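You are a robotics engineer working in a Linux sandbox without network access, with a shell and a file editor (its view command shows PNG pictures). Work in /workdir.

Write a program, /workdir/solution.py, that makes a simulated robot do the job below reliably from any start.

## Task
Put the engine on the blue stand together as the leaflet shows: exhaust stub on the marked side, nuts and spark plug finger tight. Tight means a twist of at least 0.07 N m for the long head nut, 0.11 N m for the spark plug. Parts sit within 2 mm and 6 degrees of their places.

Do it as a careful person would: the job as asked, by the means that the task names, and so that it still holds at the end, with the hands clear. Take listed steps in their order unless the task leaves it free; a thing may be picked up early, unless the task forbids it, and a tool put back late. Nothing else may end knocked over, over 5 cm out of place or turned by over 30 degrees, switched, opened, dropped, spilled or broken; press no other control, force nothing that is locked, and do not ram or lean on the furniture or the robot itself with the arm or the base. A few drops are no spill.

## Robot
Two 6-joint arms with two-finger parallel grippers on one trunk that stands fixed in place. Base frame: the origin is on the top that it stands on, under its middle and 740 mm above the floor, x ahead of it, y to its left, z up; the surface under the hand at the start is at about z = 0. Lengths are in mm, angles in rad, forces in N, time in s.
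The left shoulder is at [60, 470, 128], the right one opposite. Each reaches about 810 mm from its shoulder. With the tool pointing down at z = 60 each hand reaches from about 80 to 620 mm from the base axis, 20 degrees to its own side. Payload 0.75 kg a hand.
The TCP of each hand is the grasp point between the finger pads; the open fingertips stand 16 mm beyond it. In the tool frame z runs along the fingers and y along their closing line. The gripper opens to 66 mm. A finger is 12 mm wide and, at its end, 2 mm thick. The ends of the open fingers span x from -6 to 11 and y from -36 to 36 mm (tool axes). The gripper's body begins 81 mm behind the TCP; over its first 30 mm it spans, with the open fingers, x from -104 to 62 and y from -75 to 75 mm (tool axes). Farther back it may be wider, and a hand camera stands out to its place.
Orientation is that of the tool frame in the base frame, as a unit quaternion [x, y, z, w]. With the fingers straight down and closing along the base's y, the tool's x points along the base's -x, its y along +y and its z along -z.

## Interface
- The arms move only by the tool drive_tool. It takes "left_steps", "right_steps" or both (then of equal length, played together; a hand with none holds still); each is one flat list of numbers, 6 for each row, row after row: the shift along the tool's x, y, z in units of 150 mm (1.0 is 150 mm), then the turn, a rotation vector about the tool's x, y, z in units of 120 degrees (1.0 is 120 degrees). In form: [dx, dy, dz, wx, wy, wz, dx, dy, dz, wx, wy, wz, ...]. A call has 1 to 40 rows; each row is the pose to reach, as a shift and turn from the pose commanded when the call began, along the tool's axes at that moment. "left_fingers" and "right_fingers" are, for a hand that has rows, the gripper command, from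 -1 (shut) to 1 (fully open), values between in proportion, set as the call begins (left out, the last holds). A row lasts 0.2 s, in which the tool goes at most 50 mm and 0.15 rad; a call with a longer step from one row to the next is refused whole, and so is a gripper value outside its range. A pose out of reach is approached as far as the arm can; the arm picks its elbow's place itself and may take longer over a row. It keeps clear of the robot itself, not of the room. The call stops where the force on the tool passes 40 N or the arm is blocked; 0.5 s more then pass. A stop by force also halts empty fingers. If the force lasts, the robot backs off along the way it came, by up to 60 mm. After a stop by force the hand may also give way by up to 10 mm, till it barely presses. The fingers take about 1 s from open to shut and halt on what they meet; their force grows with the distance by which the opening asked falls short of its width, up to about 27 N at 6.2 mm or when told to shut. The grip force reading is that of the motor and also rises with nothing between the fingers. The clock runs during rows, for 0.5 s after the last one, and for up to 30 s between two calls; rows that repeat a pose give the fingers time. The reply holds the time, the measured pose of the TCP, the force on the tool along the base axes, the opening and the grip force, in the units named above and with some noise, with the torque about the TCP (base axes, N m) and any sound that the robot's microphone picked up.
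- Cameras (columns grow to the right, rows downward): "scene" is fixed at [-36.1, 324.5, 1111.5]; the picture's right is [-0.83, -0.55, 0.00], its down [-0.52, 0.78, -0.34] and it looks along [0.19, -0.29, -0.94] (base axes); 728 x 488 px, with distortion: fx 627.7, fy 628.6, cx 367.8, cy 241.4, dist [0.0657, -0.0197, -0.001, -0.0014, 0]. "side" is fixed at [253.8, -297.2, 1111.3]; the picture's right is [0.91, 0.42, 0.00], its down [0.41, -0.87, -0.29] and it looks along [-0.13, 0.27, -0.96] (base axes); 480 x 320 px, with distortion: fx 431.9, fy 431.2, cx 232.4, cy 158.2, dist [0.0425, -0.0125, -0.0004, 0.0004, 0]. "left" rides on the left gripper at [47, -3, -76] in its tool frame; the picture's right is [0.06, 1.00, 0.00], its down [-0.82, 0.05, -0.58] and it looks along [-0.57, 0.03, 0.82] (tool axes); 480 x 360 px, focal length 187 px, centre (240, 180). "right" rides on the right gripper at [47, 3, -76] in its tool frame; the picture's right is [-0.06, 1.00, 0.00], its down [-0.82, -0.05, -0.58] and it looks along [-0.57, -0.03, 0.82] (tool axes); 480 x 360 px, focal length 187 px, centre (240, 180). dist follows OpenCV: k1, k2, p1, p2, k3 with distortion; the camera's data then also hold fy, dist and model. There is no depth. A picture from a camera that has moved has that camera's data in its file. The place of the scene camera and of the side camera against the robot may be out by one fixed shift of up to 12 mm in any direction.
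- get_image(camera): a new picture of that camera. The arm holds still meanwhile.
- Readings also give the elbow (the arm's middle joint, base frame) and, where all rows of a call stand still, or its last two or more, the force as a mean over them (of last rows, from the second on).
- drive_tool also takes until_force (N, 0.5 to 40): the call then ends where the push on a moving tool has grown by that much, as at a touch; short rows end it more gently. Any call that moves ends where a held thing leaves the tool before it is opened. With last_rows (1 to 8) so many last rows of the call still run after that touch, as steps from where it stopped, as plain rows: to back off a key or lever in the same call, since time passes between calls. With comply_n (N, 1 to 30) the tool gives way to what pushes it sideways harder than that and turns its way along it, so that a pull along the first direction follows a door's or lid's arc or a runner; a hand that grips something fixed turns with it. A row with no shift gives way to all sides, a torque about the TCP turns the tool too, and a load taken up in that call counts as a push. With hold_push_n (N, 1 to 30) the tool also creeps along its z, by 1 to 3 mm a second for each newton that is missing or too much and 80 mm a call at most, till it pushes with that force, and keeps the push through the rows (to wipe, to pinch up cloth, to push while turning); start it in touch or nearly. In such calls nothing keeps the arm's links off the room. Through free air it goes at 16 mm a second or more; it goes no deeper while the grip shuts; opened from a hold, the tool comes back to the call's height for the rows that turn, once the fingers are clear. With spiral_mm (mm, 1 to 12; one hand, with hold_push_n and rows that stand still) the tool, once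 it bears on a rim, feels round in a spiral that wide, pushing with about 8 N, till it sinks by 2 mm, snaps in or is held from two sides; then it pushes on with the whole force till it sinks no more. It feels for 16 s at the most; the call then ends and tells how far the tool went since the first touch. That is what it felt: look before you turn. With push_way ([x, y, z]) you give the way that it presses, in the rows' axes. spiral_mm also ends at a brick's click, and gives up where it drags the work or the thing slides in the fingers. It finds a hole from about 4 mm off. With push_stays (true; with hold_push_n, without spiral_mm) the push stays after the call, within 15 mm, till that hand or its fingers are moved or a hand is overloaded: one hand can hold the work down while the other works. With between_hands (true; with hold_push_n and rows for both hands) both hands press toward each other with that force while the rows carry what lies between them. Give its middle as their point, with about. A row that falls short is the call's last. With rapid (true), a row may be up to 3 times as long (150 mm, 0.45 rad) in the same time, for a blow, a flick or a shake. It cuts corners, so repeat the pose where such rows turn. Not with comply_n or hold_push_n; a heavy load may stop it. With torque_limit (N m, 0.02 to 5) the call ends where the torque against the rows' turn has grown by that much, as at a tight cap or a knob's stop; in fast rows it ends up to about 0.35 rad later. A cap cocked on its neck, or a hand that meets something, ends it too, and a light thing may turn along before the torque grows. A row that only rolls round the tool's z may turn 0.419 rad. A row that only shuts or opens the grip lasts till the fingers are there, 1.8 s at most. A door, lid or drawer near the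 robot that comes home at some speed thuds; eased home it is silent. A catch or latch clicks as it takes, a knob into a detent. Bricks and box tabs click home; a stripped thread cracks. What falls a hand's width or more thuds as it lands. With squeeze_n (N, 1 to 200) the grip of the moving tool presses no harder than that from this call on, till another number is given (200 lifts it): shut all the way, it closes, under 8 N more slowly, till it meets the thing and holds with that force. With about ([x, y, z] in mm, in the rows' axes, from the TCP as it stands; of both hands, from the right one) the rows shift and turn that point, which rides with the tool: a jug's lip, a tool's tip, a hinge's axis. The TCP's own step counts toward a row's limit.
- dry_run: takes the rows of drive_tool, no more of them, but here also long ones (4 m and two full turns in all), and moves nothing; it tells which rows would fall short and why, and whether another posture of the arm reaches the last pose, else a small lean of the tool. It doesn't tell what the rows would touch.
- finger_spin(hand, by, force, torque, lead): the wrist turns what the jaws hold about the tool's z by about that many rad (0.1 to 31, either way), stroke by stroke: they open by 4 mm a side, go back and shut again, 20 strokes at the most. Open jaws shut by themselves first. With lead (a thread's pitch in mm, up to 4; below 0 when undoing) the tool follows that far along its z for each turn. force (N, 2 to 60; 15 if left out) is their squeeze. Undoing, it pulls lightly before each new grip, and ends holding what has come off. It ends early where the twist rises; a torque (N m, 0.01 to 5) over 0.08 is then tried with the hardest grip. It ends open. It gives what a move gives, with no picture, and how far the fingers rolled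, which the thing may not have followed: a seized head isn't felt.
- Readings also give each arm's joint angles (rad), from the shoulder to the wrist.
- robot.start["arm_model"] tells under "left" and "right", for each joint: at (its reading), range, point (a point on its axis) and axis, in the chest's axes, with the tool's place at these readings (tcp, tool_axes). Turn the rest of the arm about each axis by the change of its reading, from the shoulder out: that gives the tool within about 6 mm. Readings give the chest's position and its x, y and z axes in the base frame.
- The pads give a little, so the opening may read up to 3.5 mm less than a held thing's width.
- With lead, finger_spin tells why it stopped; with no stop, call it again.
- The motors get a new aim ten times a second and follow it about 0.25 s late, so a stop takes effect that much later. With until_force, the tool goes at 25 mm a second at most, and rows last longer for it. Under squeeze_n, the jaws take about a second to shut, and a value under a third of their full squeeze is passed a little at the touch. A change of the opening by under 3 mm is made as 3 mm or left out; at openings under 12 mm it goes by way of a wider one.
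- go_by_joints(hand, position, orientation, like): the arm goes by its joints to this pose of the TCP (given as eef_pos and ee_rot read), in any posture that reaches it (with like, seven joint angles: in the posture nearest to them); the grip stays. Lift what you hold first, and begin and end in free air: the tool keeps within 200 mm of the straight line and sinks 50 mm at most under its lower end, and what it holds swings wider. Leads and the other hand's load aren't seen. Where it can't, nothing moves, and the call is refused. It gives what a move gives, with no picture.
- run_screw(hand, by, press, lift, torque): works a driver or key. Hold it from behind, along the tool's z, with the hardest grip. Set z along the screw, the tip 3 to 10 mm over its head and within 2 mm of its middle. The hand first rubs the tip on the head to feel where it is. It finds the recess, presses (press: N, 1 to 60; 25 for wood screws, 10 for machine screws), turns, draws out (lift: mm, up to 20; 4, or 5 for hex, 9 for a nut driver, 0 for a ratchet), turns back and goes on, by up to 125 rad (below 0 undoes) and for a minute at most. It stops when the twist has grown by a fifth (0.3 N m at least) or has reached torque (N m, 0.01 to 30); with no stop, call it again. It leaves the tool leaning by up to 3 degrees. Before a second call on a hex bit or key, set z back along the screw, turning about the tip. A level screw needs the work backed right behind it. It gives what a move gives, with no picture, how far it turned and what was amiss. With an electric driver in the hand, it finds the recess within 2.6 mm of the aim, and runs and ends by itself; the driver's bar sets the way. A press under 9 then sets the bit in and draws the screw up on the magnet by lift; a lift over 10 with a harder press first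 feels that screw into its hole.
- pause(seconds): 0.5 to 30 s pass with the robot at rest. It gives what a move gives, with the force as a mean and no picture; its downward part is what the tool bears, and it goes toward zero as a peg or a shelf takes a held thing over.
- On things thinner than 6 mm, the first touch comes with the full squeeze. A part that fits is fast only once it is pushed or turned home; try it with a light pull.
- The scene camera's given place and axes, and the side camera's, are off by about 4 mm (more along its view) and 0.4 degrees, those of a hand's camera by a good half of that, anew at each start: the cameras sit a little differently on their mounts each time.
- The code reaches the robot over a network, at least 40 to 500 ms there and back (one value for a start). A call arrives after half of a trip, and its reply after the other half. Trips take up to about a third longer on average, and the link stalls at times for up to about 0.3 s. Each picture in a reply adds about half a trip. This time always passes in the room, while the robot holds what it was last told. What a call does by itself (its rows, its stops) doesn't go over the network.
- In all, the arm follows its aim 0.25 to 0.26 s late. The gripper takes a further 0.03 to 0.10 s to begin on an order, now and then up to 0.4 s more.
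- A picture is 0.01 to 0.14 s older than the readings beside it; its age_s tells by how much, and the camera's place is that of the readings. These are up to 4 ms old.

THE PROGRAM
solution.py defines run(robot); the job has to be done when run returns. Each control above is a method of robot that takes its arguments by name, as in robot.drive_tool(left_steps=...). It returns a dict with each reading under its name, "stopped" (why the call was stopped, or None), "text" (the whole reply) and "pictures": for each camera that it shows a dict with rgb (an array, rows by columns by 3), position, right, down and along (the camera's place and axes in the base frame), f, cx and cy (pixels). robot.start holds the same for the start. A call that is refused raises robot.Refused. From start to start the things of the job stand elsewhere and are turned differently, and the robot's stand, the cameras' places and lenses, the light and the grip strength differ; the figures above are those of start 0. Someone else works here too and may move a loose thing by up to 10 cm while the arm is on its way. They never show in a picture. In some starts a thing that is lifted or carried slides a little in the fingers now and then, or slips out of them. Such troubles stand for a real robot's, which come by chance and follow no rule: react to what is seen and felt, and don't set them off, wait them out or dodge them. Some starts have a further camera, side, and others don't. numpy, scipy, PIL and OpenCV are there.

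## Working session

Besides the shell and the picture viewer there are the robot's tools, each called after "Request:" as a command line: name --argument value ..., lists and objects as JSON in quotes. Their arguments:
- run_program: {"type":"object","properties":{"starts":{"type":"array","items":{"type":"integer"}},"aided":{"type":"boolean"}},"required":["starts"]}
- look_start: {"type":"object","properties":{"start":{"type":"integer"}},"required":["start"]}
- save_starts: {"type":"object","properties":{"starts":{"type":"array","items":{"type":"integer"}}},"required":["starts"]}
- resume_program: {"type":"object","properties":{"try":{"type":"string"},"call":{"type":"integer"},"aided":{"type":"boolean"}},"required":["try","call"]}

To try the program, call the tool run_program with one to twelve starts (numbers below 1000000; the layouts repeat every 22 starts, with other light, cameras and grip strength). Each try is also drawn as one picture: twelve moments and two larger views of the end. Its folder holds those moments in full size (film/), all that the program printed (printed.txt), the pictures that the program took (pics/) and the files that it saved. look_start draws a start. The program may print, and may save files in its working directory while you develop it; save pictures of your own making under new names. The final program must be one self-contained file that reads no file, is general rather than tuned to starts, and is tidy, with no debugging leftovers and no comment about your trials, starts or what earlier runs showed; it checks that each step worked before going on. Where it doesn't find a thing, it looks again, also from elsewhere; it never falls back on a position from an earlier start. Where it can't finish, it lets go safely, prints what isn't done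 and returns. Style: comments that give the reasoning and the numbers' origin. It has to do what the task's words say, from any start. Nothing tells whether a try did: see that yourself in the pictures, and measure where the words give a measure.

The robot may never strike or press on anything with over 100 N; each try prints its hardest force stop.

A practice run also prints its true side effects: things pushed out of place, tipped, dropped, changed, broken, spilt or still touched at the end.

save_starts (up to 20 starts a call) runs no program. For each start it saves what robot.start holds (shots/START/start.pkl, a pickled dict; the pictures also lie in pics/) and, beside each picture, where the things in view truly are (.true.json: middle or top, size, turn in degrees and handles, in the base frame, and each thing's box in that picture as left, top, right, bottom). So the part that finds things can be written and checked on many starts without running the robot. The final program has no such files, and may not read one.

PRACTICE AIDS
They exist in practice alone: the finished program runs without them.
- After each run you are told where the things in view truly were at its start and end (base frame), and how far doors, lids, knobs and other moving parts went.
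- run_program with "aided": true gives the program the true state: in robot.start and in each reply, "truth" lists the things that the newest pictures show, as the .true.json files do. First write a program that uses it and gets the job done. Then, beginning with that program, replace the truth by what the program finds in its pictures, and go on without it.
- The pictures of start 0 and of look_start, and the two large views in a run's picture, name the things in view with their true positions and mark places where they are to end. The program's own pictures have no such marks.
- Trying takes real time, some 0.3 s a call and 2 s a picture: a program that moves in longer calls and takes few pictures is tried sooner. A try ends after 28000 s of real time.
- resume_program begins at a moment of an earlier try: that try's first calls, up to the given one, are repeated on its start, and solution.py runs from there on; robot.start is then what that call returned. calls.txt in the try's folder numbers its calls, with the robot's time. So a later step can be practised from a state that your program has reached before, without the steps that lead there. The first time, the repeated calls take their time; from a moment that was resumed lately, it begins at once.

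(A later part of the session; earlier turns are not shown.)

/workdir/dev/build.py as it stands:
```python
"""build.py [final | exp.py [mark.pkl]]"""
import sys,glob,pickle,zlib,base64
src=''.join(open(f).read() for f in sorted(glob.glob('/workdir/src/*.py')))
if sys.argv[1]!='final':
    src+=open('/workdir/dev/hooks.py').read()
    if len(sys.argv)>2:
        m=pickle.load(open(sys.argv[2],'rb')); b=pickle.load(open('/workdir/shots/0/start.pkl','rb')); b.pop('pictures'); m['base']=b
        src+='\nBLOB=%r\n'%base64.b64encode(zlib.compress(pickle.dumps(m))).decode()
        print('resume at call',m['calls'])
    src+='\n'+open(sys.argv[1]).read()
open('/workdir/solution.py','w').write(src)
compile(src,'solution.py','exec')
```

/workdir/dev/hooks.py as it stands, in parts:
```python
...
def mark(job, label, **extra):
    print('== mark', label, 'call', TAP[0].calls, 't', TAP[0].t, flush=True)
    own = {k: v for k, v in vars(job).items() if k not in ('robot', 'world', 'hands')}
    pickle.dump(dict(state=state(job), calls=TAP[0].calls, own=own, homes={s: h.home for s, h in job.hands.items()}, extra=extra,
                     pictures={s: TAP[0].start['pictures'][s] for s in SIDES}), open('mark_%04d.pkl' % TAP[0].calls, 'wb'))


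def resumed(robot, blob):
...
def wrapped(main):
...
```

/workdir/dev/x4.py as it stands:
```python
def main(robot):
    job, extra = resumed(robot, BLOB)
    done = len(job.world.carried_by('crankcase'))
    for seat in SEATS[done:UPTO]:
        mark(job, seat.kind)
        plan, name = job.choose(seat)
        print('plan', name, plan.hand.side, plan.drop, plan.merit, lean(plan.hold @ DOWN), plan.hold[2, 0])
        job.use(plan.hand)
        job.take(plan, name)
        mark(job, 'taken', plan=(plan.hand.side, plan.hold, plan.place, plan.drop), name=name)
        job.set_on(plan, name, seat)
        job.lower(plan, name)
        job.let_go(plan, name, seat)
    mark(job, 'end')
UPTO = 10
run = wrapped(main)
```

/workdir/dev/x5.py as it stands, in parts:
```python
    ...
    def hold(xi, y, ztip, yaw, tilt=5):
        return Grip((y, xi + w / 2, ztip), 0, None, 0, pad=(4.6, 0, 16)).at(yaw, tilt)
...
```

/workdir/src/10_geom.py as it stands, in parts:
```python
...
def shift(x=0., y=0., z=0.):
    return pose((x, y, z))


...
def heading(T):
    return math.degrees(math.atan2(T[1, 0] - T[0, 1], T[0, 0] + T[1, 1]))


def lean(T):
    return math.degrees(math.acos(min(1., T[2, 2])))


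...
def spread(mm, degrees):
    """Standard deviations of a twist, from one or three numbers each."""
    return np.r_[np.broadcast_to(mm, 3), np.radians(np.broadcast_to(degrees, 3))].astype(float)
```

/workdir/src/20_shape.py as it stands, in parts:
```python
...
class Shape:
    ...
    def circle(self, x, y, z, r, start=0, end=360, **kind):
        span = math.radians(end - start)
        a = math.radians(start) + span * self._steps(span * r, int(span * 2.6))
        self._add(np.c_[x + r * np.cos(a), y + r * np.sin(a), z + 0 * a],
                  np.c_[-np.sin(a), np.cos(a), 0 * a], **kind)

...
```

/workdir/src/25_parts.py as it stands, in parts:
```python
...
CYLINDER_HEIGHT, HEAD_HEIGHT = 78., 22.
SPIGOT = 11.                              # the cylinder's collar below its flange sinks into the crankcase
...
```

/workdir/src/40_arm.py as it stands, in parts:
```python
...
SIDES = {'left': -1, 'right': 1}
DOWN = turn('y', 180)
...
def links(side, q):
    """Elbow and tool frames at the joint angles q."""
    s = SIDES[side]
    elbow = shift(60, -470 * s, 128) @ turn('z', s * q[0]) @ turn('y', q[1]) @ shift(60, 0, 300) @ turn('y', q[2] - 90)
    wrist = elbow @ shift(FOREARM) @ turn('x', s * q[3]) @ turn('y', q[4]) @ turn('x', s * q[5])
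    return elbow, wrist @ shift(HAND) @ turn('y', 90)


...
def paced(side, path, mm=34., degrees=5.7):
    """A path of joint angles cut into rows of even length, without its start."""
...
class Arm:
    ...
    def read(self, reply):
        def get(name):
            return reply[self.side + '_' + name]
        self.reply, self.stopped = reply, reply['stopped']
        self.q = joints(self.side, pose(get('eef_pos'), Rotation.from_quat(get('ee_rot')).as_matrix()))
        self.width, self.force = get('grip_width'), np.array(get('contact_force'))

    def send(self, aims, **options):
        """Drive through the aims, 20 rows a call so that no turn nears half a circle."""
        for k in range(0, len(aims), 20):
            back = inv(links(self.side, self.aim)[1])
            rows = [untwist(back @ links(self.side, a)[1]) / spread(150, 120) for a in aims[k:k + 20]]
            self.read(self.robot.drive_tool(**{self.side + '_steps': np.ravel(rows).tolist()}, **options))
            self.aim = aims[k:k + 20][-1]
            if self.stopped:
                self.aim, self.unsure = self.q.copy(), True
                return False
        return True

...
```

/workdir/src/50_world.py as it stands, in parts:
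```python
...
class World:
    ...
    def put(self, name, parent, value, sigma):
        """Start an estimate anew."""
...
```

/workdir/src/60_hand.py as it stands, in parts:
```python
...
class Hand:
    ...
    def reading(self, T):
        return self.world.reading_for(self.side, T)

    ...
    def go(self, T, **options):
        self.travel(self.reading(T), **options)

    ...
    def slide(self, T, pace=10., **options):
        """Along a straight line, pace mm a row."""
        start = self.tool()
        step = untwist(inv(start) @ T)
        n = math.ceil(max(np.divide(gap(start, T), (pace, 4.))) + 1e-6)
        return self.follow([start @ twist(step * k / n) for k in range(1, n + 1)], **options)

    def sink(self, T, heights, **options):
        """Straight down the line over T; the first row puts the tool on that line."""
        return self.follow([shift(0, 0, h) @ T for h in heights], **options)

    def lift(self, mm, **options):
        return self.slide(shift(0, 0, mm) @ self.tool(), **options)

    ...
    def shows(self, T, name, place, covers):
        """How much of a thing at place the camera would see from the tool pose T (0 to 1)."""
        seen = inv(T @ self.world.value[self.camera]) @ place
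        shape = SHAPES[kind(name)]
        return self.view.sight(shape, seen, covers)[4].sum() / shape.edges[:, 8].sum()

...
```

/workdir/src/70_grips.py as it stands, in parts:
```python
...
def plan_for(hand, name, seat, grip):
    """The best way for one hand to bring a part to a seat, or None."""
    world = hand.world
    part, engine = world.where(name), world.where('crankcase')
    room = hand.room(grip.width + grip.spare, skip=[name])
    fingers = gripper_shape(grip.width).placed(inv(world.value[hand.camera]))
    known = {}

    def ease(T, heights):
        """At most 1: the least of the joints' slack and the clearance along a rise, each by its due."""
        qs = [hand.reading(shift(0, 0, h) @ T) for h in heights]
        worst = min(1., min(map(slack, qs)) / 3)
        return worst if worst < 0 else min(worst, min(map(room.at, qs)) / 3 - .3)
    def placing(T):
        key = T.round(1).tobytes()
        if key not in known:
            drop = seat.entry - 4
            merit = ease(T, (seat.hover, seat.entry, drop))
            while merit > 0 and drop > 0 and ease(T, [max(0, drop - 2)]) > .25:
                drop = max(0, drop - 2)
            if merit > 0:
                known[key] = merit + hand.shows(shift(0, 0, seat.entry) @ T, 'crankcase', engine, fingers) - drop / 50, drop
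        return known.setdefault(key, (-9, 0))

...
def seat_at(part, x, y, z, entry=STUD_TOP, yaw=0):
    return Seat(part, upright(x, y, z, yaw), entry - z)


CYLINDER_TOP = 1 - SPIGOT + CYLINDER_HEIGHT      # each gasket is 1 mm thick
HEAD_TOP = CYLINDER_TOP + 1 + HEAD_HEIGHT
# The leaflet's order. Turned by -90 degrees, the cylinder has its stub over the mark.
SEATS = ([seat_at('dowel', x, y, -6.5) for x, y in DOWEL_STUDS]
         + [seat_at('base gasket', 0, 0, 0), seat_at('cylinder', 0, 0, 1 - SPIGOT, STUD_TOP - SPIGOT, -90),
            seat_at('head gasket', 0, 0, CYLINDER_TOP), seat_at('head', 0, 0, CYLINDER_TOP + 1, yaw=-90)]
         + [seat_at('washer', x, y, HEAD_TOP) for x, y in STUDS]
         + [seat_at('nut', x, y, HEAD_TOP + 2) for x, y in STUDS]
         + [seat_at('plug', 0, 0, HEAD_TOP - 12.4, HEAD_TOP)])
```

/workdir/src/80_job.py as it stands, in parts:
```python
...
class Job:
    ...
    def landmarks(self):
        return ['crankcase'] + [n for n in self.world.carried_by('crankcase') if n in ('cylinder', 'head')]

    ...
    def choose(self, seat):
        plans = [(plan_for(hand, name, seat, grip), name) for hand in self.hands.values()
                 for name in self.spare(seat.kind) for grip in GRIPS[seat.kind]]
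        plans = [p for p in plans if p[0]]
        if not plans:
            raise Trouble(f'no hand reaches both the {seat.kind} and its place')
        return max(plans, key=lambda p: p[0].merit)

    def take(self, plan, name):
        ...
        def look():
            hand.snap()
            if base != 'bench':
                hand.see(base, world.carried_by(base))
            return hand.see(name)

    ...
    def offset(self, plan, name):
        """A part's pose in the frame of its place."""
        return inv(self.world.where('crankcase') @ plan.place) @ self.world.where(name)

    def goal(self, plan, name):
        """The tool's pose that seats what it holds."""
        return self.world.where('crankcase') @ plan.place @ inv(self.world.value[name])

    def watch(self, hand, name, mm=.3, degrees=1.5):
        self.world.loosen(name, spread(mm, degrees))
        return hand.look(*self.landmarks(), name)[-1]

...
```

```bash
cd /workdir; cut -c1-150 runs/018_start22/printed.txt | grep -v "see . \(crank\|cyl\|board\)" | head -n 170
```

```text
== mark head call 168 t 0
plan head left 0 2.435731436503689 0.0 -1.2246467991473532e-16
   #169 t331 l fingers 37.6 -> 38.0 force 0.0 moved [-1.1  0.   0.4]
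   #170 t334 l n14 by [   3.88  350.75 -176.15] miss [ 0.92 -0.15  1.95] dq [ 0.11 -0.05 -0.39 -0.19  0.43  0.49] F [-0.4  0.2  1.3]
   #171 see l head 0.83 moved [ 0.38  0.33  0.43  0.04 -0.04  0.02]
   #172 t337 l n3 by [ -0.54  -0.15 -28.31] miss [-0.66 -0.55  0.91] dq [ 0.05 -0.37  0.04  0.22  0.16 -0.25] F [ 0.8 -0.4  2. ]
   #173 see l head 0.82 moved [ 0.11 -0.05 -0.02 -0.01  0.   -0.02]
   #174 t340 l n8 by [  0.34   0.51 -18.88] miss [-0.14 -0.31 -0.52] dq [-0.13  0.02  0.11  0.27 -0.24 -0.29] F [-1.4  0.8  5.7]
   #175 see l head 0.79 moved [-0.04  0.39 -0.06  0.07  0.01  0.04]
take miss [ 0.37 -0.47  0.43]
   #176 t342 l fingers 0.0 -> 30.2 force 27.0 moved [-0.6  0.3 -0.6]
   #177 see l head 0.80 moved [ 0.16 -0.46 -0.05 -0.03  0.03 -0.17]
   #178 t347 l n5 by [ 0.42  0.1  39.75] miss [0.08 0.1  1.25] dq [-0.03 -0.34 -0.05 -0.01  0.18  0.1 ] F [-0.2  0.4 -3.9]
   #179 see l head 0.79 moved [ 0.01  0.01 -0.    0.01  0.    0.01]
== mark taken call 179 t 346.9
   #180 t353 l n15 by [  -6.51 -356.65  197.  ] miss [-0.89 -1.75 -5.7 ] dq [ 0.15  0.36  0.57  0.06 -0.48 -0.64] F [-1.6  6.1 -5.1]
   #181 see l head 0.75 moved [-0.05 -0.04 -0.07 -0.09  0.15 -0.03]
   #182 t358 l n1 by [ 0.63  2.05 -2.38] miss [ 2.97 -0.85 -5.12] dq [-0.38  0.76 -0.17  0.14  0.1   0.12] F [ 2.  -6.7  1.2]
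   #183 t359 l n3 by [-2.97  0.91 -1.39] miss [ 1.77  0.89 -0.61] dq [-0.26  0.15 -0.12  0.03  0.25  0.11] F [ 2.1 -6.7  0.4]
   #184 see l head 0.75 moved [ 0.01  0.01 -0.01  0.01 -0.01 -0.01]
over [-1.01  2.05 36.63] 0.24185027587832425
   #185 t364 l n11 by [-1.92 -0.73 -8.93] miss [ 0.52  0.13 -0.07] dq [-0.11  0.24 -0.36  0.11  0.39 -0.17] F [ 2.3 -6.2  0.2]
   #186 see l head 0.75 moved [ 0.    0.   -0.   -0.    0.01  0.01]
after [-0.27  0.5  -6.12] 0.27755730380191607 [ 2.3 -6.2  0.2]
   #187 t369 l n6 by [ -0.63   0.16 -27.79] miss [ 0.43 -0.16  0.89] dq [-0.05 -0.11 -0.    0.02 -0.13 -0.16] F [ 2.5 -5.2 -0.5]
   #188 see l head 0.71 moved [-0.    0.01 -0.02  0.02 -0.01  0.02]
lower 0 [0.05 0.43 1.02] 0.21706520109049796 [ 2.5 -5.2 -0.5]
   #189 t372 l fingers 37.6 -> 38.2 force 0.0 moved [-0.5  0.6  1.7]
   #190 see l head 0.73 moved [-0.26  0.16  0.97  0.02 -0.03 -0.09]
   #190 see l head 0.73 moved [-0.01  0.    0.01  0.01  0.01  0.  ]
let go [-0.24  0.15  0.96] 0.03166664289017073
   #191 t375 l n1 by [0.01 0.05 7.01] miss [-0.01 -0.85  0.79] dq [ 0.04 -0.09 -0.02 -0.01 -0.25  0.02] F [-1.5  4.1 -1.9]
   #192 t378 l n6 by [ 0.06 -0.46 51.9 ] miss [-0.16 -0.34  1.8 ] dq [ 0.03  0.14 -0.58  0.01  0.33 -0.1 ] F [-1.9  4.4 -3.7]
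   #193 see l head 0.76 moved [ 0.07  0.02  0.18 -0.01 -0.01 -0.01]
   #193 see l head 0.76 moved [ 0.   -0.    0.02 -0.01  0.01 -0.  ]
clear [-0.21  0.17  0.99] 0.0007772290300099817
== mark washer call 193 t 377.6
Traceback (most recent call last):
  File "solution.py", line 1377, in run
    main(TAP[0])
    ~~~~^^^^^^^^
  File "solution.py", line 1392, in main
    plan, name = job.choose(seat)
                 ~~~~~~~~~~^^^^^^
  File "solution.py", line 1184, in choose
    raise Trouble(f'no hand reaches both the {seat.kind} and its place')
<run_path>.Trouble: no hand reaches both the washer and its place

calls 193 robot s 377.6 real s 91 cpu 21
```

```bash
cd /workdir; python3 - <<'E'
p='src/70_grips.py'; s=open(p).read()
s=s.replace("skip=[name])","skip=[name, *SIDES])")
s=s.replace('''CYLINDER_TOP = 1 - SPIGOT + CYLINDER_HEIGHT      # each gasket is 1 mm thick
HEAD_TOP = CYLINDER_TOP + 1 + HEAD_HEIGHT''','''GASKET = 1.5
CYLINDER_TOP = GASKET - SPIGOT + CYLINDER_HEIGHT
HEAD_TOP = CYLINDER_TOP + GASKET + HEAD_HEIGHT''')
s=s.replace("seat_at('cylinder', 0, 0, 1 - SPIGOT,","seat_at('cylinder', 0, 0, GASKET - SPIGOT,").replace("CYLINDER_TOP + 1, yaw","CYLINDER_TOP + GASKET, yaw")
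open(p,'w').write(s)
E
python3 dev/build.py dev/x4.py runs/018_start22/mark_0193.pkl
```

```text
resume at call 193
```

Request:
resume_program --try "018_start22" --call 193

```text
start 22: the program ran to its end; ended at 428 s after 27 calls; force stops 0; side effects: none; picture: runs/019_start22/film.png
truly, at the start (base frame, mm): dowel sleeve middle [44.0, -169.0, 20.0], turned -70.0 degrees; dowel sleeve middle [61.0, -216.0, 20.0], turned -70.0 degrees; base gasket middle [99.0, 252.0, 22.0], turned -100.0 degrees; cylinder middle [280.0, 133.0, 39.0], turned -79.0 degrees; head gasket middle [80.0, 149.0, 22.0], turned -100.0 degrees; cylinder head middle [206.0, 376.0, 11.0], turned -98.0 degrees; head washer middle [91.0, -152.0, 22.0], turned -70.0 degrees; head washer middle [108.0, -199.0, 22.0], turned -70.0 degrees; head washer middle [125.0, -246.0, 22.0], turned -70.0 degrees; head washer middle [141.0, -293.0, 22.0], turned -70.0 degrees; long head nut middle [138.0, -135.0, 22.0], turned -70.0 degrees; long head nut middle [155.0, -182.0, 22.0], turned -70.0 degrees; long head nut middle [172.0, -229.0, 22.0], turned -70.0 degrees; long head nut middle [188.0, -277.0, 22.0], turned -70.0 degrees; spark plug middle [89.0, -296.0, 52.0], turned -70.0 degrees; engine parts board middle [121.0, -221.0, 14.0], turned -70.0 degrees
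truly, at the end (base frame, mm): cylinder middle [195.0, 20.0, 148.0], turned -90.0 degrees; head gasket middle [199.0, 20.0, 188.0], turned -90.0 degrees; cylinder head middle [201.0, 20.0, 199.0], turned -90.0 degrees; head washer middle [91.0, -152.0, 22.0], turned -71.0 degrees; head washer middle [108.0, -199.0, 22.0], turned -71.0 degrees; head washer middle [124.0, -246.0, 22.0], turned -71.0 degrees; head washer middle [224.0, 45.0, 211.0], turned -157.0 degrees; long head nut middle [138.0, -135.0, 22.0], turned -70.0 degrees; long head nut middle [155.0, -182.0, 22.0], turned -70.0 degrees; long head nut middle [172.0, -229.0, 22.0], turned -70.0 degrees; long head nut middle [188.0, -277.0, 22.0], turned -71.0 degrees; spark plug middle [89.0, -296.0, 52.0], turned -71.0 degrees; gasket rest middle [89.0, 201.0, 11.0], turned -100.0 degrees; engine leaflet middle [512.0, 214.0, 133.0], turned -86.0 degrees; engine parts board middle [121.0, -221.0, 14.0], turned -71.0 degrees
-0.05 -0.21 -0.29 -0.06  0.01  0.05]
   #216 see r cylinder 0.00 moved [0. 0. 0. 0. 0. 0.]
   #216 see r head 0.78 moved [-0.03  0.06  0.03 -0.    0.03  0.01]
   #216 see r washer 5 0.76 moved [-0.    0.    0.04  0.47  0.17 -0.  ]
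lower 0 [-0.17 -0.03  5.39] 0.5412171801661849 [2.  4.  7.3]
   #217 t426 r fingers 24.1 -> 23.4 force 0.1 moved [-2.8  0.4  0.3]
   #218 see r crankcase 0.81 moved [-0.12  0.12  0.05  0.02  0.   -0.01]
   #218 see r cylinder 0.00 moved [0. 0. 0. 0. 0. 0.]
   #218 see r head 0.77 moved [-0.15  0.26  0.09  0.03  0.05 -0.04]
   #218 see r washer 5 0.59 moved [ 0.42 -0.13 -0.2  -0.01  0.    0.01]
let go [ 0.4  -0.12 -0.19] 0.012772785805823547
   #219 t427 r n1 by [ 0.07 -1.14  6.91] miss [-0.07 -1.16 -2.41] dq [-0.01 -0.19  0.78 -0.06 -0.17  0.1 ] F [-1.4 -6.8 -3.2]
Traceback (most recent call last):
  File "solution.py", line 1378, in run
    main(TAP[0])
    ~~~~^^^^^^^^
  File "solution.py", line 1400, in main
    job.let_go(plan, name, seat)
    ~~~~~~~~~~^^^^^^^^^^^^^^^^^^
  File "solution.py", line 1270, in let_go
    hand.lift(seat.hover - plan.drop)
    ~~~~~~~~~^^^^^^^^^^^^^^^^^^^^^^^^
  File "solution.py", line 989, in lift
    return self.slide(shift(0, 0, mm) @ self.tool(), **options)
           ~~~~~~~~~~^^^^^^^^^^^^^^^^^^^^^^^^^^^^^^^^^^^^^^^^^^
  File "solution.py", line 982, in slide
    return self.follow([start @ twist(step * k / n) for k in range(1, n + 1)], **options)
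           ~~~~~~~~~~~^^^^^^^^^^^^^^^^^^^^^^^^^^^^^^^^^^^^^^^^^^^^^^^^^^^^^^^^^^^^^^^^^^^
  File "solution.py", line 975, in follow
    return self.arm.drive(np.clip(rows, LOWEST - .5, HIGHEST + .5), **options)
           ~~~~~~~~~~~~~~^^^^^^^^^^^^^^^^^^^^^^^^^^^^^^^^^^^^^^^^^^^^^^^^^^^^^
  File "solution.py", line 1337, in drive
    r = _drive(self, rows, *a, **kw)
  File "solution.py", line 697, in drive
    done = self.send(np.array(aims + aims[-1:] * dwell), **options)
  File "solution.py", line 681, in send
    self.read(self.robot.drive_tool(**{self.side + '_steps': np.ravel(rows).tolist()}, **options))
              ~~~~~~~~~~~~~~~~~~~~~^^^^^^^^^^^^^^^^^^^^^^^^^^^^^^^^^^^^^^^^^^^^^^^^^^^^^^^^^^^^^^
  File "solution.py", line 1292, in g
    r = f(**kw)
Refused: row 3 steps farther than a row can; nothing moved

calls 219 robot s 427.4 real s 113 cpu 11
```

```bash
cd /workdir; cut -c1-150 runs/019_start22/printed.txt | grep -v "see . \(crank\|cyl\|board\|head\)" | grep -v " by \[" | head -n 170
```

```text
== mark washer call 193 t 0
plan washer 5 right 0 2.2559733274959584 10.000000000000012 -0.17364817766693044
   #195 t388 r fingers 24.1 -> 24.5 force 0.1 moved [-2.  -1.5  0.5]
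   #198 see r washer 5 0.72 moved [ 0.13  0.05 -0.01  0.01 -0.01  0.  ]
   #200 see r washer 5 0.68 moved [-0.    0.06 -0.02  0.01 -0.    0.01]
   #202 see r washer 5 0.75 moved [ 0.01  0.09 -0.04  0.02 -0.01  0.01]
take miss [-0.04 -0.18  0.8 ]
   #203 t404 r fingers 0.0 -> 13.0 force 27.1 moved [-0.3 -0.4 -0.4]
   #204 see r washer 5 0.67 moved [-0.1   0.13 -0.13 -0.29 -0.28  0.  ]
   #206 see r washer 5 0.66 moved [ 0.23 -0.04  0.05 -0.45 -0.15  0.  ]
== mark taken call 206 t 406.7
   #209 see r washer 5 0.84 moved [ 0.27  0.5   0.1  -2.14  0.79 -0.  ]
   #212 see r washer 5 0.79 moved [-0.01  0.01 -0.06  0.84 -0.11  0.  ]
over [-0.18 -0.09  5.16] 1.9883371025020418
   #214 see r washer 5 0.76 moved [0.08 0.02 0.   0.7  0.53 0.  ]
after [-0.14 -0.13 -5.58] 1.002107190195687 [1.8 6.2 5.3]
   #216 see r washer 5 0.76 moved [-0.    0.    0.04  0.47  0.17 -0.  ]
lower 0 [-0.17 -0.03  5.39] 0.5412171801661849 [2.  4.  7.3]
   #217 t426 r fingers 24.1 -> 23.4 force 0.1 moved [-2.8  0.4  0.3]
   #218 see r washer 5 0.59 moved [ 0.42 -0.13 -0.2  -0.01  0.    0.01]
let go [ 0.4  -0.12 -0.19] 0.012772785805823547
Traceback (most recent call last):
  File "solution.py", line 1378, in run
    main(TAP[0])
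    ~~~~^^^^^^^^
  File "solution.py", line 1400, in main
    job.let_go(plan, name, seat)
    ~~~~~~~~~~^^^^^^^^^^^^^^^^^^
  File "solution.py", line 1270, in let_go
    hand.lift(seat.hover - plan.drop)
    ~~~~~~~~~^^^^^^^^^^^^^^^^^^^^^^^^
  File "solution.py", line 989, in lift
    return self.slide(shift(0, 0, mm) @ self.tool(), **options)
           ~~~~~~~~~~^^^^^^^^^^^^^^^^^^^^^^^^^^^^^^^^^^^^^^^^^^
  File "solution.py", line 982, in slide
    return self.follow([start @ twist(step * k / n) for k in range(1, n + 1)], **options)
           ~~~~~~~~~~~^^^^^^^^^^^^^^^^^^^^^^^^^^^^^^^^^^^^^^^^^^^^^^^^^^^^^^^^^^^^^^^^^^^
  File "solution.py", line 975, in follow
    return self.arm.drive(np.clip(rows, LOWEST - .5, HIGHEST + .5), **options)
           ~~~~~~~~~~~~~~^^^^^^^^^^^^^^^^^^^^^^^^^^^^^^^^^^^^^^^^^^^^^^^^^^^^^
  File "solution.py", line 1337, in drive
    r = _drive(self, rows, *a, **kw)
  File "solution.py", line 697, in drive
    done = self.send(np.array(aims + aims[-1:] * dwell), **options)
  File "solution.py", line 681, in send
    self.read(self.robot.drive_tool(**{self.side + '_steps': np.ravel(rows).tolist()}, **options))
              ~~~~~~~~~~~~~~~~~~~~~^^^^^^^^^^^^^^^^^^^^^^^^^^^^^^^^^^^^^^^^^^^^^^^^^^^^^^^^^^^^^^
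  File "solution.py", line 1292, in g
    r = f(**kw)
Refused: row 3 steps farther than a row can; nothing moved

calls 219 robot s 427.4 real s 113 cpu 11
```

```bash
cd /workdir; python3 - <<'E'
p='src/40_arm.py'; s=open(p).read()
s=s.replace('''        """Drive through the aims, 20 rows a call so that no turn nears half a circle."""
''','''        """Drive through the aims, 20 rows a call so that no turn nears half a circle."""
        aims = np.vstack([paced(self.side, step, 45, 8) for step in zip([self.aim, *aims], aims)])
''')
open(p,'w').write(s)
p='src/70_grips.py'; s=open(p).read()
s=s.replace('''                known[key] = merit + hand.shows(shift(0, 0, seat.entry) @ T, 'crankcase', engine, fingers) - drop / 50, drop
''','''                over = shift(0, 0, seat.entry) @ T
                # A nearly stretched arm holds its height poorly.
                bent = min(1., hand.reading(over)[2] / 55)
                known[key] = merit + bent + hand.shows(over, 'crankcase', engine, fingers) - drop / 50, drop
''')
open(p,'w').write(s)
p='src/80_job.py'; s=open(p).read()
s=s.replace("hand.lift(seat.hover - plan.drop)","hand.lift(seat.hover - plan.drop - 7)")
open(p,'w').write(s)
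E
python3 dev/build.py dev/x4.py runs/018_start22/mark_0193.pkl
```

```text
resume at call 193
```

Request:
resume_program --try "018_start22" --call 193

```text
start 22: the program ran to its end; ended at 543 s after 99 calls; force stops 0; side effects: none; picture: runs/020_start22/film.png
truly, at the start (base frame, mm): dowel sleeve middle [44.0, -169.0, 20.0], turned -70.0 degrees; dowel sleeve middle [61.0, -216.0, 20.0], turned -70.0 degrees; base gasket middle [99.0, 252.0, 22.0], turned -100.0 degrees; cylinder middle [280.0, 133.0, 39.0], turned -79.0 degrees; head gasket middle [80.0, 149.0, 22.0], turned -100.0 degrees; cylinder head middle [206.0, 376.0, 11.0], turned -98.0 degrees; head washer middle [91.0, -152.0, 22.0], turned -70.0 degrees; head washer middle [108.0, -199.0, 22.0], turned -70.0 degrees; head washer middle [125.0, -246.0, 22.0], turned -70.0 degrees; head washer middle [141.0, -293.0, 22.0], turned -70.0 degrees; long head nut middle [138.0, -135.0, 22.0], turned -70.0 degrees; long head nut middle [155.0, -182.0, 22.0], turned -70.0 degrees; long head nut middle [172.0, -229.0, 22.0], turned -70.0 degrees; long head nut middle [188.0, -277.0, 22.0], turned -70.0 degrees; spark plug middle [89.0, -296.0, 52.0], turned -70.0 degrees; engine parts board middle [121.0, -221.0, 14.0], turned -70.0 degrees
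truly, at the end (base frame, mm): cylinder middle [195.0, 20.0, 148.0], turned -90.0 degrees; cylinder head middle [199.0, 20.0, 199.0], turned -90.0 degrees; head washer middle [224.0, -4.0, 211.0], turned -61.0 degrees; head washer middle [176.0, 44.0, 211.0], turned -60.0 degrees; head washer middle [176.0, -4.0, 211.0], turned -38.0 degrees; head washer middle [224.0, 44.0, 211.0], turned -164.0 degrees; long head nut middle [137.0, -136.0, 22.0], turned -71.0 degrees; long head nut middle [154.0, -183.0, 22.0], turned -71.0 degrees; long head nut middle [171.0, -230.0, 22.0], turned -71.0 degrees; long head nut middle [187.0, -277.0, 22.0], turned -71.0 degrees; spark plug middle [88.0, -296.0, 52.0], turned -71.0 degrees; engine parts board middle [120.0, -221.0, 14.0], turned -71.0 degrees; gasket rest middle [89.0, 201.0, 11.0], turned -100.0 degrees; engine leaflet middle [512.0, 214.0, 133.0], turned -86.0 degrees
moved [ 0.07 -0.06  0.42  0.18 -0.29 -0.  ]
== mark taken call 280 t 526.4
   #281 t530 r n10 by [132.99 145.8  177.33] miss [ 2.31  0.2  -3.03] dq [-0.22  0.44 -0.15 -0.01  0.09  0.38] F [-2.2 -4.9 -2.6]
   #282 see r crankcase 0.82 moved [-0.33  0.23 -0.11 -0.    0.05 -0.02]
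   #282 see r cylinder 0.00 moved [0. 0. 0. 0. 0. 0.]
   #282 see r head 0.80 moved [-0.13 -0.29 -0.06 -0.03  0.    0.02]
   #282 see r washer 2 0.85 moved [-0.04 -0.    0.48  0.11 -0.41 -0.  ]
   #283 t532 r n1 by [-2.11 -0.18 -5.45] miss [ 0.21  0.58 -5.15] dq [ 0.11  0.6  -0.07 -0.27  0.2  -0.12] F [3.2 6.1 1.5]
   #284 t534 r n3 by [-0.13 -0.51 -1.37] miss [-0.47  0.31 -2.43] dq [ 0.1  -0.02  0.47 -0.12 -0.37 -0.27] F [2.2 4.9 1.8]
   #285 see r crankcase 0.84 moved [-0.03 -0.34 -0.05 -0.06 -0.    0.01]
   #285 see r cylinder 0.00 moved [0. 0. 0. 0. 0. 0.]
   #285 see r head 0.79 moved [-0.09 -0.24  0.06 -0.01  0.02  0.08]
   #285 see r washer 2 0.73 moved [ 0.04 -0.05  0.16  0.01 -0.22 -0.  ]
over [-0.58 -0.13 11.96] 0.2708872831892162
   #286 t537 r n11 by [ 0.57 -0.38 -7.17] miss [-0.37  0.18  1.07] dq [-0.08 -0.13  0.09  0.34 -0.11 -0.21] F [2.4 4.5 2.9]
   #287 see r crankcase 0.81 moved [ 0.14 -0.03  0.01 -0.01 -0.02 -0.02]
   #287 see r cylinder 0.00 moved [0. 0. 0. 0. 0. 0.]
   #287 see r head 0.78 moved [-0.12 -0.17  0.19 -0.01  0.04  0.05]
   #287 see r washer 2 0.63 moved [ 0.02 -0.    0.15 -0.11 -0.36 -0.  ]
after [-0.36 -0.32 -5.  ] 0.14843523759194077 [2.4 4.5 2.9]
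   #288 t539 r fingers 24.1 -> 24.1 force 0.1 moved [ 0.3  0.2 -0.1]
   #289 see r crankcase 0.79 moved [ 0.08 -0.06 -0.03 -0.02 -0.   -0.01]
   #289 see r cylinder 0.00 moved [0. 0. 0. 0. 0. 0.]
   #289 see r head 0.75 moved [ 0.15 -0.11  0.09 -0.05 -0.02 -0.07]
   #289 see r washer 2 0.97 moved [-0.16 -0.29 -0.14  0.03 -0.03 -0.  ]
let go [-0.16 -0.28 -0.13] 0.03670682183299736
   #290 t541 r n1 by [ 2.13 -1.44  6.51] miss [-1.63 -0.36  1.09] dq [ 0.09 -0.37  0.43  0.15 -0.22 -0.26] F [-2.5 -3.9 -1.5]
   #291 t542 r n2 by [-0.2  -0.18 15.03] miss [ 0.   -0.92  1.77] dq [-0.03 -0.31  0.15 -0.07 -0.04 -0.35] F [-2.7 -4.9 -2.3]
   #292 see r crankcase 0.75 moved [-0.07 -0.35 -0.11 -0.07  0.01  0.  ]
   #292 see r cylinder 0.00 moved [0. 0. 0. 0. 0. 0.]
   #292 see r head 0.79 moved [ 0.17 -0.22 -0.01 -0.07 -0.06 -0.1 ]
   #292 see r washer 2 0.97 moved [-0.03 -0.03 -0.17 -0.   -0.   -0.  ]
clear [-0.18 -0.3  -0.29] 0.037653161035407286
== mark end call 292 t 542.5
calls 292 robot s 542.5 real s 313 cpu 31
```

```bash
cd /workdir; cut -c1-150 runs/020_start22/printed.txt | grep -v "see . \(crank\|cyl\|board\|head\)" | grep -v " by \[" | head -n 170
```

```text
== mark washer call 193 t 0
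plan washer 5 right 0 2.99433395257458 10.000000000000012 0.17364817766693022
   #195 t387 r fingers 24.1 -> 24.5 force 0.1 moved [-1.5 -1.5  0.5]
   #197 see r washer 5 0.72 moved [ 0.11 -0.13  0.01  0.   -0.   -0.  ]
   #199 see r washer 5 0.73 moved [ 0.04  0.02  0.03  0.01 -0.01  0.  ]
   #201 see r washer 5 0.70 moved [-0.02  0.01  0.03  0.01 -0.01  0.  ]
take miss [0.66 0.18 0.06]
   #202 t399 r fingers 0.0 -> 13.0 force 26.4 moved [-0.6 -0.6 -0.5]
   #203 see r washer 5 0.83 moved [-0.28 -1.59  0.17  0.55 -0.24  0.  ]
   #205 see r washer 5 0.96 moved [-0.08 -0.08  0.2   0.3  -0.26 -0.  ]
== mark taken call 205 t 401.5
   #207 see r washer 5 0.90 moved [ 0.    0.09  0.2  -0.21 -0.21 -0.  ]
   #210 see r washer 5 0.86 moved [ 0.02  0.03  0.17  0.29 -0.63 -0.  ]
over [-1.23  0.05 11.39] 1.0720071348370444
   #212 see r washer 5 0.81 moved [-0.03  0.03  0.01 -0.45 -0.52  0.  ]
after [-0.53 -0.4  -5.17] 0.812981670415647 [2.1 5.5 3.9]
   #214 see r washer 5 0.82 moved [-0.   -0.01  0.04 -0.05 -0.16 -0.  ]
lower 0 [-0.41 -0.24  5.84] 0.5862166302993943 [2.3 4.1 5.4]
   #215 t417 r fingers 24.1 -> 23.8 force 0.2 moved [ 1.3 -0.2  0.2]
   #216 see r washer 5 0.83 moved [ 0.23 -0.48 -0.11  0.1  -0.02  0.01]
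let go [ 0.2  -0.44 -0.11] 0.10050917631667283
   #219 see r washer 5 0.86 moved [-0.16  0.12 -0.06 -0.04 -0.   -0.02]
clear [ 0.1  -0.36 -0.18] 0.06208357554679512
== mark washer call 219 t 420.7
plan washer 3 right 4.799999999999997 2.6870568252827125 14.999999999999996 -0.25881904510252085
   #220 t425 r fingers 24.1 -> 24.0 force 0.0 moved [-0.1  0.4  0.2]
   #224 see r washer 3 0.79 moved [-0.07 -0.14  0.01  0.01 -0.01  0.  ]
   #226 see r washer 3 0.85 moved [ 0.01 -0.01  0.    0.   -0.01  0.  ]
   #228 see r washer 3 0.85 moved [-0.03  0.02  0.01  0.01 -0.01 -0.  ]
take miss [-0.53 -0.37 -0.38]
   #229 t444 r fingers 0.0 -> 13.0 force 27.0 moved [-0.4 -0.1 -0.4]
   #230 see r washer 3 0.92 moved [-0.71 -0.34  0.61  0.1   0.07  0.  ]
   #232 see r washer 3 0.85 moved [-0.07 -0.09 -0.05  0.26 -0.41 -0.  ]
== mark taken call 232 t 446.5
   #234 see r washer 3 0.82 moved [-0.09  0.08 -0.13  0.26 -0.4   0.  ]
   #237 see r washer 3 0.76 moved [-0.11  0.02 -0.09 -0.24 -0.03  0.  ]
over [ 0.52  2.13 12.53] 0.7035063467732845
   #239 see r washer 3 0.80 moved [ 0.01 -0.05 -0.17 -0.08 -0.21  0.  ]
after [ 0.28 -0.05 -6.07] 0.15631419354588583 [2.9 6.4 3. ]
   #240 t462 r fingers 24.1 -> 23.9 force 0.0 moved [-0.5  0.   0.3]
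   #241 see r washer 3 0.67 moved [ 0.14 -0.01 -0.89  0.03 -0.03  0.  ]
let go [ 0.13 -0.01 -0.88] 0.035438018062071495
   #244 see r washer 3 0.70 moved [ 0.08  0.03 -0.02 -0.01  0.03  0.  ]
clear [ 0.2  -0.   -0.87] 0.01838075006421994
== mark washer call 244 t 465.1
plan washer 4 right 4.799999999999997 3.1815445356571446 10.000000000000012 -0.17364817766693044
   #245 t469 r fingers 24.1 -> 23.9 force 0.1 moved [0.3 0.2 0. ]
   #248 see r washer 4 0.76 moved [ 0.03 -0.09 -0.    0.   -0.01 -0.  ]
   #250 see r washer 4 0.85 moved [-0.03 -0.04  0.02 -0.01 -0.   -0.  ]
   #252 see r washer 4 0.84 moved [ 0.02 -0.02 -0.01  0.   -0.01 -0.  ]
take miss [-0.38  0.3  -0.  ]
   #253 t485 r fingers 0.0 -> 12.8 force 26.3 moved [-0.4 -0.  -0.4]
   #254 see r washer 4 0.90 moved [ 0.2  -0.43 -0.12  0.02 -0.22 -0.  ]
   #256 see r washer 4 0.85 moved [-0.08 -0.04 -0.07  0.31 -0.66  0.  ]
== mark taken call 256 t 487.7
   #258 see r washer 4 0.85 moved [-0.1  -0.02 -0.21  0.34 -0.72 -0.  ]
   #261 see r washer 4 0.80 moved [-0.02 -0.02 -0.04  0.08  0.29 -0.  ]
over [-0.76  1.43 11.9 ] 0.28153292494131327
   #263 see r washer 4 0.90 moved [ 0.05 -0.01 -0.12 -0.14  0.01  0.  ]
after [-0.61  0.51 -6.68] 0.31078303895320675 [2.5 5.2 2.9]
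   #264 t502 r fingers 24.1 -> 24.2 force 0.1 moved [ 0.2 -0.3 -0. ]
   #265 see r washer 4 0.76 moved [ 0.04  0.6  -1.14 -0.15  0.15  0.  ]
let go [ 0.04  0.58 -1.13] 0.21146061597808335
   #268 see r washer 4 0.83 moved [-0.01  0.04  0.02 -0.03  0.06 -0.  ]
clear [ 0.03  0.61 -1.09] 0.27506880390541816
== mark washer call 268 t 504.9
plan washer 2 right 6.799999999999997 2.7026717852791315 19.999999999999993 0.3420201433256686
   #269 t508 r fingers 24.1 -> 24.2 force 0.1 moved [0.2 0.2 0.2]
   #272 see r washer 2 0.70 moved [-0.07 -0.05  0.01  0.   -0.    0.  ]
   #274 see r washer 2 0.76 moved [-0.03 -0.08  0.02  0.   -0.    0.01]
   #276 see r washer 2 0.73 moved [ 0.01 -0.06  0.03  0.   -0.    0.01]
take miss [ 0.61  0.97 -1.06]
   #277 t524 r fingers 0.0 -> 13.1 force 27.1 moved [-0.2 -0.1 -0.2]
   #278 see r washer 2 0.67 moved [-0.72  0.53 -0.    0.02 -0.06 -0.  ]
   #280 see r washer 2 0.84 moved [ 0.07 -0.06  0.42  0.18 -0.29 -0.  ]
== mark taken call 280 t 526.4
   #282 see r washer 2 0.85 moved [-0.04 -0.    0.48  0.11 -0.41 -0.  ]
   #285 see r washer 2 0.73 moved [ 0.04 -0.05  0.16  0.01 -0.22 -0.  ]
over [-0.58 -0.13 11.96] 0.2708872831892162
   #287 see r washer 2 0.63 moved [ 0.02 -0.    0.15 -0.11 -0.36 -0.  ]
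after [-0.36 -0.32 -5.  ] 0.14843523759194077 [2.4 4.5 2.9]
   #288 t539 r fingers 24.1 -> 24.1 force 0.1 moved [ 0.3  0.2 -0.1]
   #289 see r washer 2 0.97 moved [-0.16 -0.29 -0.14  0.03 -0.03 -0.  ]
let go [-0.16 -0.28 -0.13] 0.03670682183299736
   #292 see r washer 2 0.97 moved [-0.03 -0.03 -0.17 -0.   -0.   -0.  ]
clear [-0.18 -0.3  -0.29] 0.037653161035407286
== mark end call 292 t 542.5
calls 292 robot s 542.5 real s 313 cpu 31
```

```bash
cd /workdir
cat > dev/x6.py <<'E'
def main(robot):
    job, extra = resumed(robot, BLOB)
    world = job.world
    for seat in SEATS[10:14]:
        try:
            plan, name = job.choose(seat)
            print('plan', seat.place[:2, 3], name, plan.hand.side, plan.drop, plan.merit, lean(plan.hold @ DOWN), plan.hold[2, 0])
        except Trouble as e:
            print(e)
    seat = SEATS[13]
    plan, name = job.choose(seat)
    hand = plan.hand; arm = hand.arm
    job.take(plan, name)
    hand.go(shift(0, 0, seat.hover) @ job.goal(plan, name))
    job.watch(hand, name, 1, 3)
    hand.slide(shift(0, 0, seat.entry + 12) @ job.goal(plan, name))
    hand.sink(job.goal(plan, name), seat.entry + np.linspace(11, 5, 3))
    job.watch(hand, name)
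    print('over', job.offset(plan, name)[:3, 3] - (0, 0, seat.entry), lean(job.offset(plan, name)))
    hand.sink(job.goal(plan, name), seat.entry + np.array([4, 3, 2.3, 1.6, .9, .2, -.5, -1.2, -2, -3, -4]), free=False)
    job.watch(hand, name, .5, 3)
    print('after', job.offset(plan, name)[:3, 3] - (0, 0, seat.entry), lean(job.offset(plan, name)), hand.arm.force)
    mark(job, 'nut on', plan=(plan.hand.side, plan.hold, plan.place, plan.drop), name=name)
    for by in (3, 6):
        q0 = arm.q
        r = robot.finger_spin(hand=hand.side, by=by, lead=1., torque=.15)
        print(r['text'])
        arm.read(r)
        print(arm.q - q0, links(hand.side, arm.q)[1][:3, 3] - links(hand.side, q0)[1][:3, 3])
        world.put(name, 'crankcase', shift(0, 0, seat.entry - 2) @ plan.place, spread((1, 1, 2), (3, 3, 30)))
        hand.look(*job.landmarks(), name)
        print('spun', job.offset(plan, name)[:3, 3] - (0, 0, seat.entry), lean(job.offset(plan, name)), heading(job.offset(plan, name)))
    mark(job, 'spun', plan=(plan.hand.side, plan.hold, plan.place, plan.drop), name=name)
run = wrapped(main)
E
python3 dev/build.py dev/x6.py runs/020_start22/mark_0292.pkl
```

```text
resume at call 292
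```

Request:
resume_program --try "020_start22" --call 292

```text
start 22: the program ran to its end; ended at 663 s after 22 calls; force stops 0; side effects: none; picture: runs/021_start22/film.png
truly, at the start (base frame, mm): dowel sleeve middle [44.0, -169.0, 20.0], turned -70.0 degrees; dowel sleeve middle [61.0, -216.0, 20.0], turned -70.0 degrees; base gasket middle [99.0, 252.0, 22.0], turned -100.0 degrees; cylinder middle [280.0, 133.0, 39.0], turned -79.0 degrees; head gasket middle [80.0, 149.0, 22.0], turned -100.0 degrees; cylinder head middle [206.0, 376.0, 11.0], turned -98.0 degrees; head washer middle [91.0, -152.0, 22.0], turned -70.0 degrees; head washer middle [108.0, -199.0, 22.0], turned -70.0 degrees; head washer middle [125.0, -246.0, 22.0], turned -70.0 degrees; head washer middle [141.0, -293.0, 22.0], turned -70.0 degrees; long head nut middle [138.0, -135.0, 22.0], turned -70.0 degrees; long head nut middle [155.0, -182.0, 22.0], turned -70.0 degrees; long head nut middle [172.0, -229.0, 22.0], turned -70.0 degrees; long head nut middle [188.0, -277.0, 22.0], turned -70.0 degrees; spark plug middle [89.0, -296.0, 52.0], turned -70.0 degrees; engine parts board middle [121.0, -221.0, 14.0], turned -70.0 degrees
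truly, at the end (base frame, mm): cylinder middle [195.0, 20.0, 148.0], turned -90.0 degrees; cylinder head middle [201.0, 19.0, 199.0], turned -89.0 degrees; head washer middle [223.0, -4.0, 211.0], turned -60.0 degrees; head washer middle [176.0, 44.0, 211.0], turned -59.0 degrees; head washer middle [177.0, -4.0, 211.0], turned -37.0 degrees; head washer middle [224.0, 44.0, 211.0], turned -162.0 degrees; long head nut middle [137.0, -136.0, 22.0], turned -71.0 degrees; long head nut middle [224.0, -4.0, 226.0], turned -128.0 degrees; long head nut middle [170.0, -230.0, 22.0], turned -71.0 degrees; long head nut middle [187.0, -278.0, 22.0], turned -71.0 degrees; spark plug middle [88.0, -297.0, 52.0], turned -71.0 degrees; engine parts board middle [120.0, -222.0, 14.0], turned -71.0 degrees; gasket rest middle [89.0, 201.0, 11.0], turned -100.0 degrees; engine leaflet middle [512.0, 214.0, 133.0], turned -86.0 degrees
, 430.9]
right_eef_pos: [216.6, 0.1, 234.3]
right_ee_rot: [-0.345, 0.935, 0.076, 0.021]
right_contact_force: [-0.7, -2.3, -1.6]
right_mean force: [-0.56, -1.2, -1.47]
right_torque: [0.01, -0.03, 0.01]
right_grip_width: 57.6
right_grasp_force: 0.0
right_joint angles: [1.223, 0.396, 0.0, 1.009, 0.066, 1.593, 0.522]
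right_elbow: [117.9, -308.9, 381.9]
chest position: [0.2, -0.1, 128.1]
chest axes: [[1.0, 0.0, 0.0], [0.0, 1.0, 0.0], [0.0, 0.0, 1.0]]
fingers rolled: 3.002
strokes: 3
[   0.26   -0.1     1.15   -0.73   -0.75 -128.36] [ 0.1 -0.6 -5.5]
   #312 see r crankcase 0.80 moved [-0.49 -0.38 -0.06 -0.08  0.07  0.  ]
   #312 see r cylinder 0.76 moved [-0.    0.01  0.01  0.01  0.01  0.02]
   #312 see r head 0.78 moved [ 0.07 -0.13 -0.05 -0.08 -0.02 -0.16]
   #312 see r nut 7 0.87 moved [ 0.24 -0.08 -1.21  0.63  0.72  8.93]
spun [ 0.24 -0.08 -3.2 ] 0.958161474231345 8.928713841475798
   #313 finger_spin: {'hand': 'right', 'by': 6, 'lead': 1.0, 'torque': 0.15} it turns too hard, or the strokes slip, at about 0.10 N m | time_s: 662.4 fingers rolled: 2.217 strokes: 4 stopped: it turns too hard, or the strokes slip, at about 0.10 N m
time_s: 662.4
left_eef_pos: [293.8, 469.4, 356.8]
left_ee_rot: [0.001, 1.0, 0.001, 0.0]
left_contact_force: [0.2, 0.5, -0.4]
left_mean force: [-0.2, -0.2, -0.24]
left_torque: [-0.02, 0.01, 0.02]
left_grip_width: 38.2
left_grasp_force: 0.0
left_joint angles: [0.005, -0.323, 0.0, 1.464, -0.002, 2.002, 0.0]
left_elbow: [20.9, 469.9, 430.9]
right_eef_pos: [216.5, 0.9, 231.3]
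right_ee_rot: [-0.544, 0.835, 0.071, 0.041]
right_contact_force: [0.1, -0.4, 0.4]
right_mean force: [0.14, 0.26, 0.57]
right_torque: [-0.01, -0.02, -0.03]
right_grip_width: 38.4
right_grasp_force: 0.0
right_joint angles: [1.223, 0.393, 0.0, 1.026, 0.065, 1.573, 0.075]
right_elbow: [118.0, -310.2, 383.1]
chest position: [0.2, -0.1, 128.1]
chest axes: [[1.0, 0.0, 0.0], [0.0, 1.0, 0.0], [0.0, 0.0, 1.0]]
fingers rolled: 2.217
strokes: 4
stopped: it turns too hard, or the strokes slip, at about 0.10 N m
[  0.09  -0.33   1.15  -0.12  -1.26 -25.65] [-0.1  0.8 -3. ]
   #314 see r crankcase 0.82 moved [-0.09 -0.31 -0.13 -0.06  0.01  0.01]
   #314 see r cylinder 0.55 moved [ 0.03 -0.   -0.01 -0.01  0.02  0.  ]
   #314 see r head 0.49 moved [ 0.15  0.16 -0.12  0.06  0.    0.09]
   #314 see r nut 7 0.83 moved [ 0.42 -0.14 -1.75  0.04  0.89 -8.44]
spun [ 0.42 -0.13 -3.74] 0.8873923107012549 -8.442885287555594
== mark spun call 314 t 662.4
calls 314 robot s 662.4 real s 184 cpu 25
```

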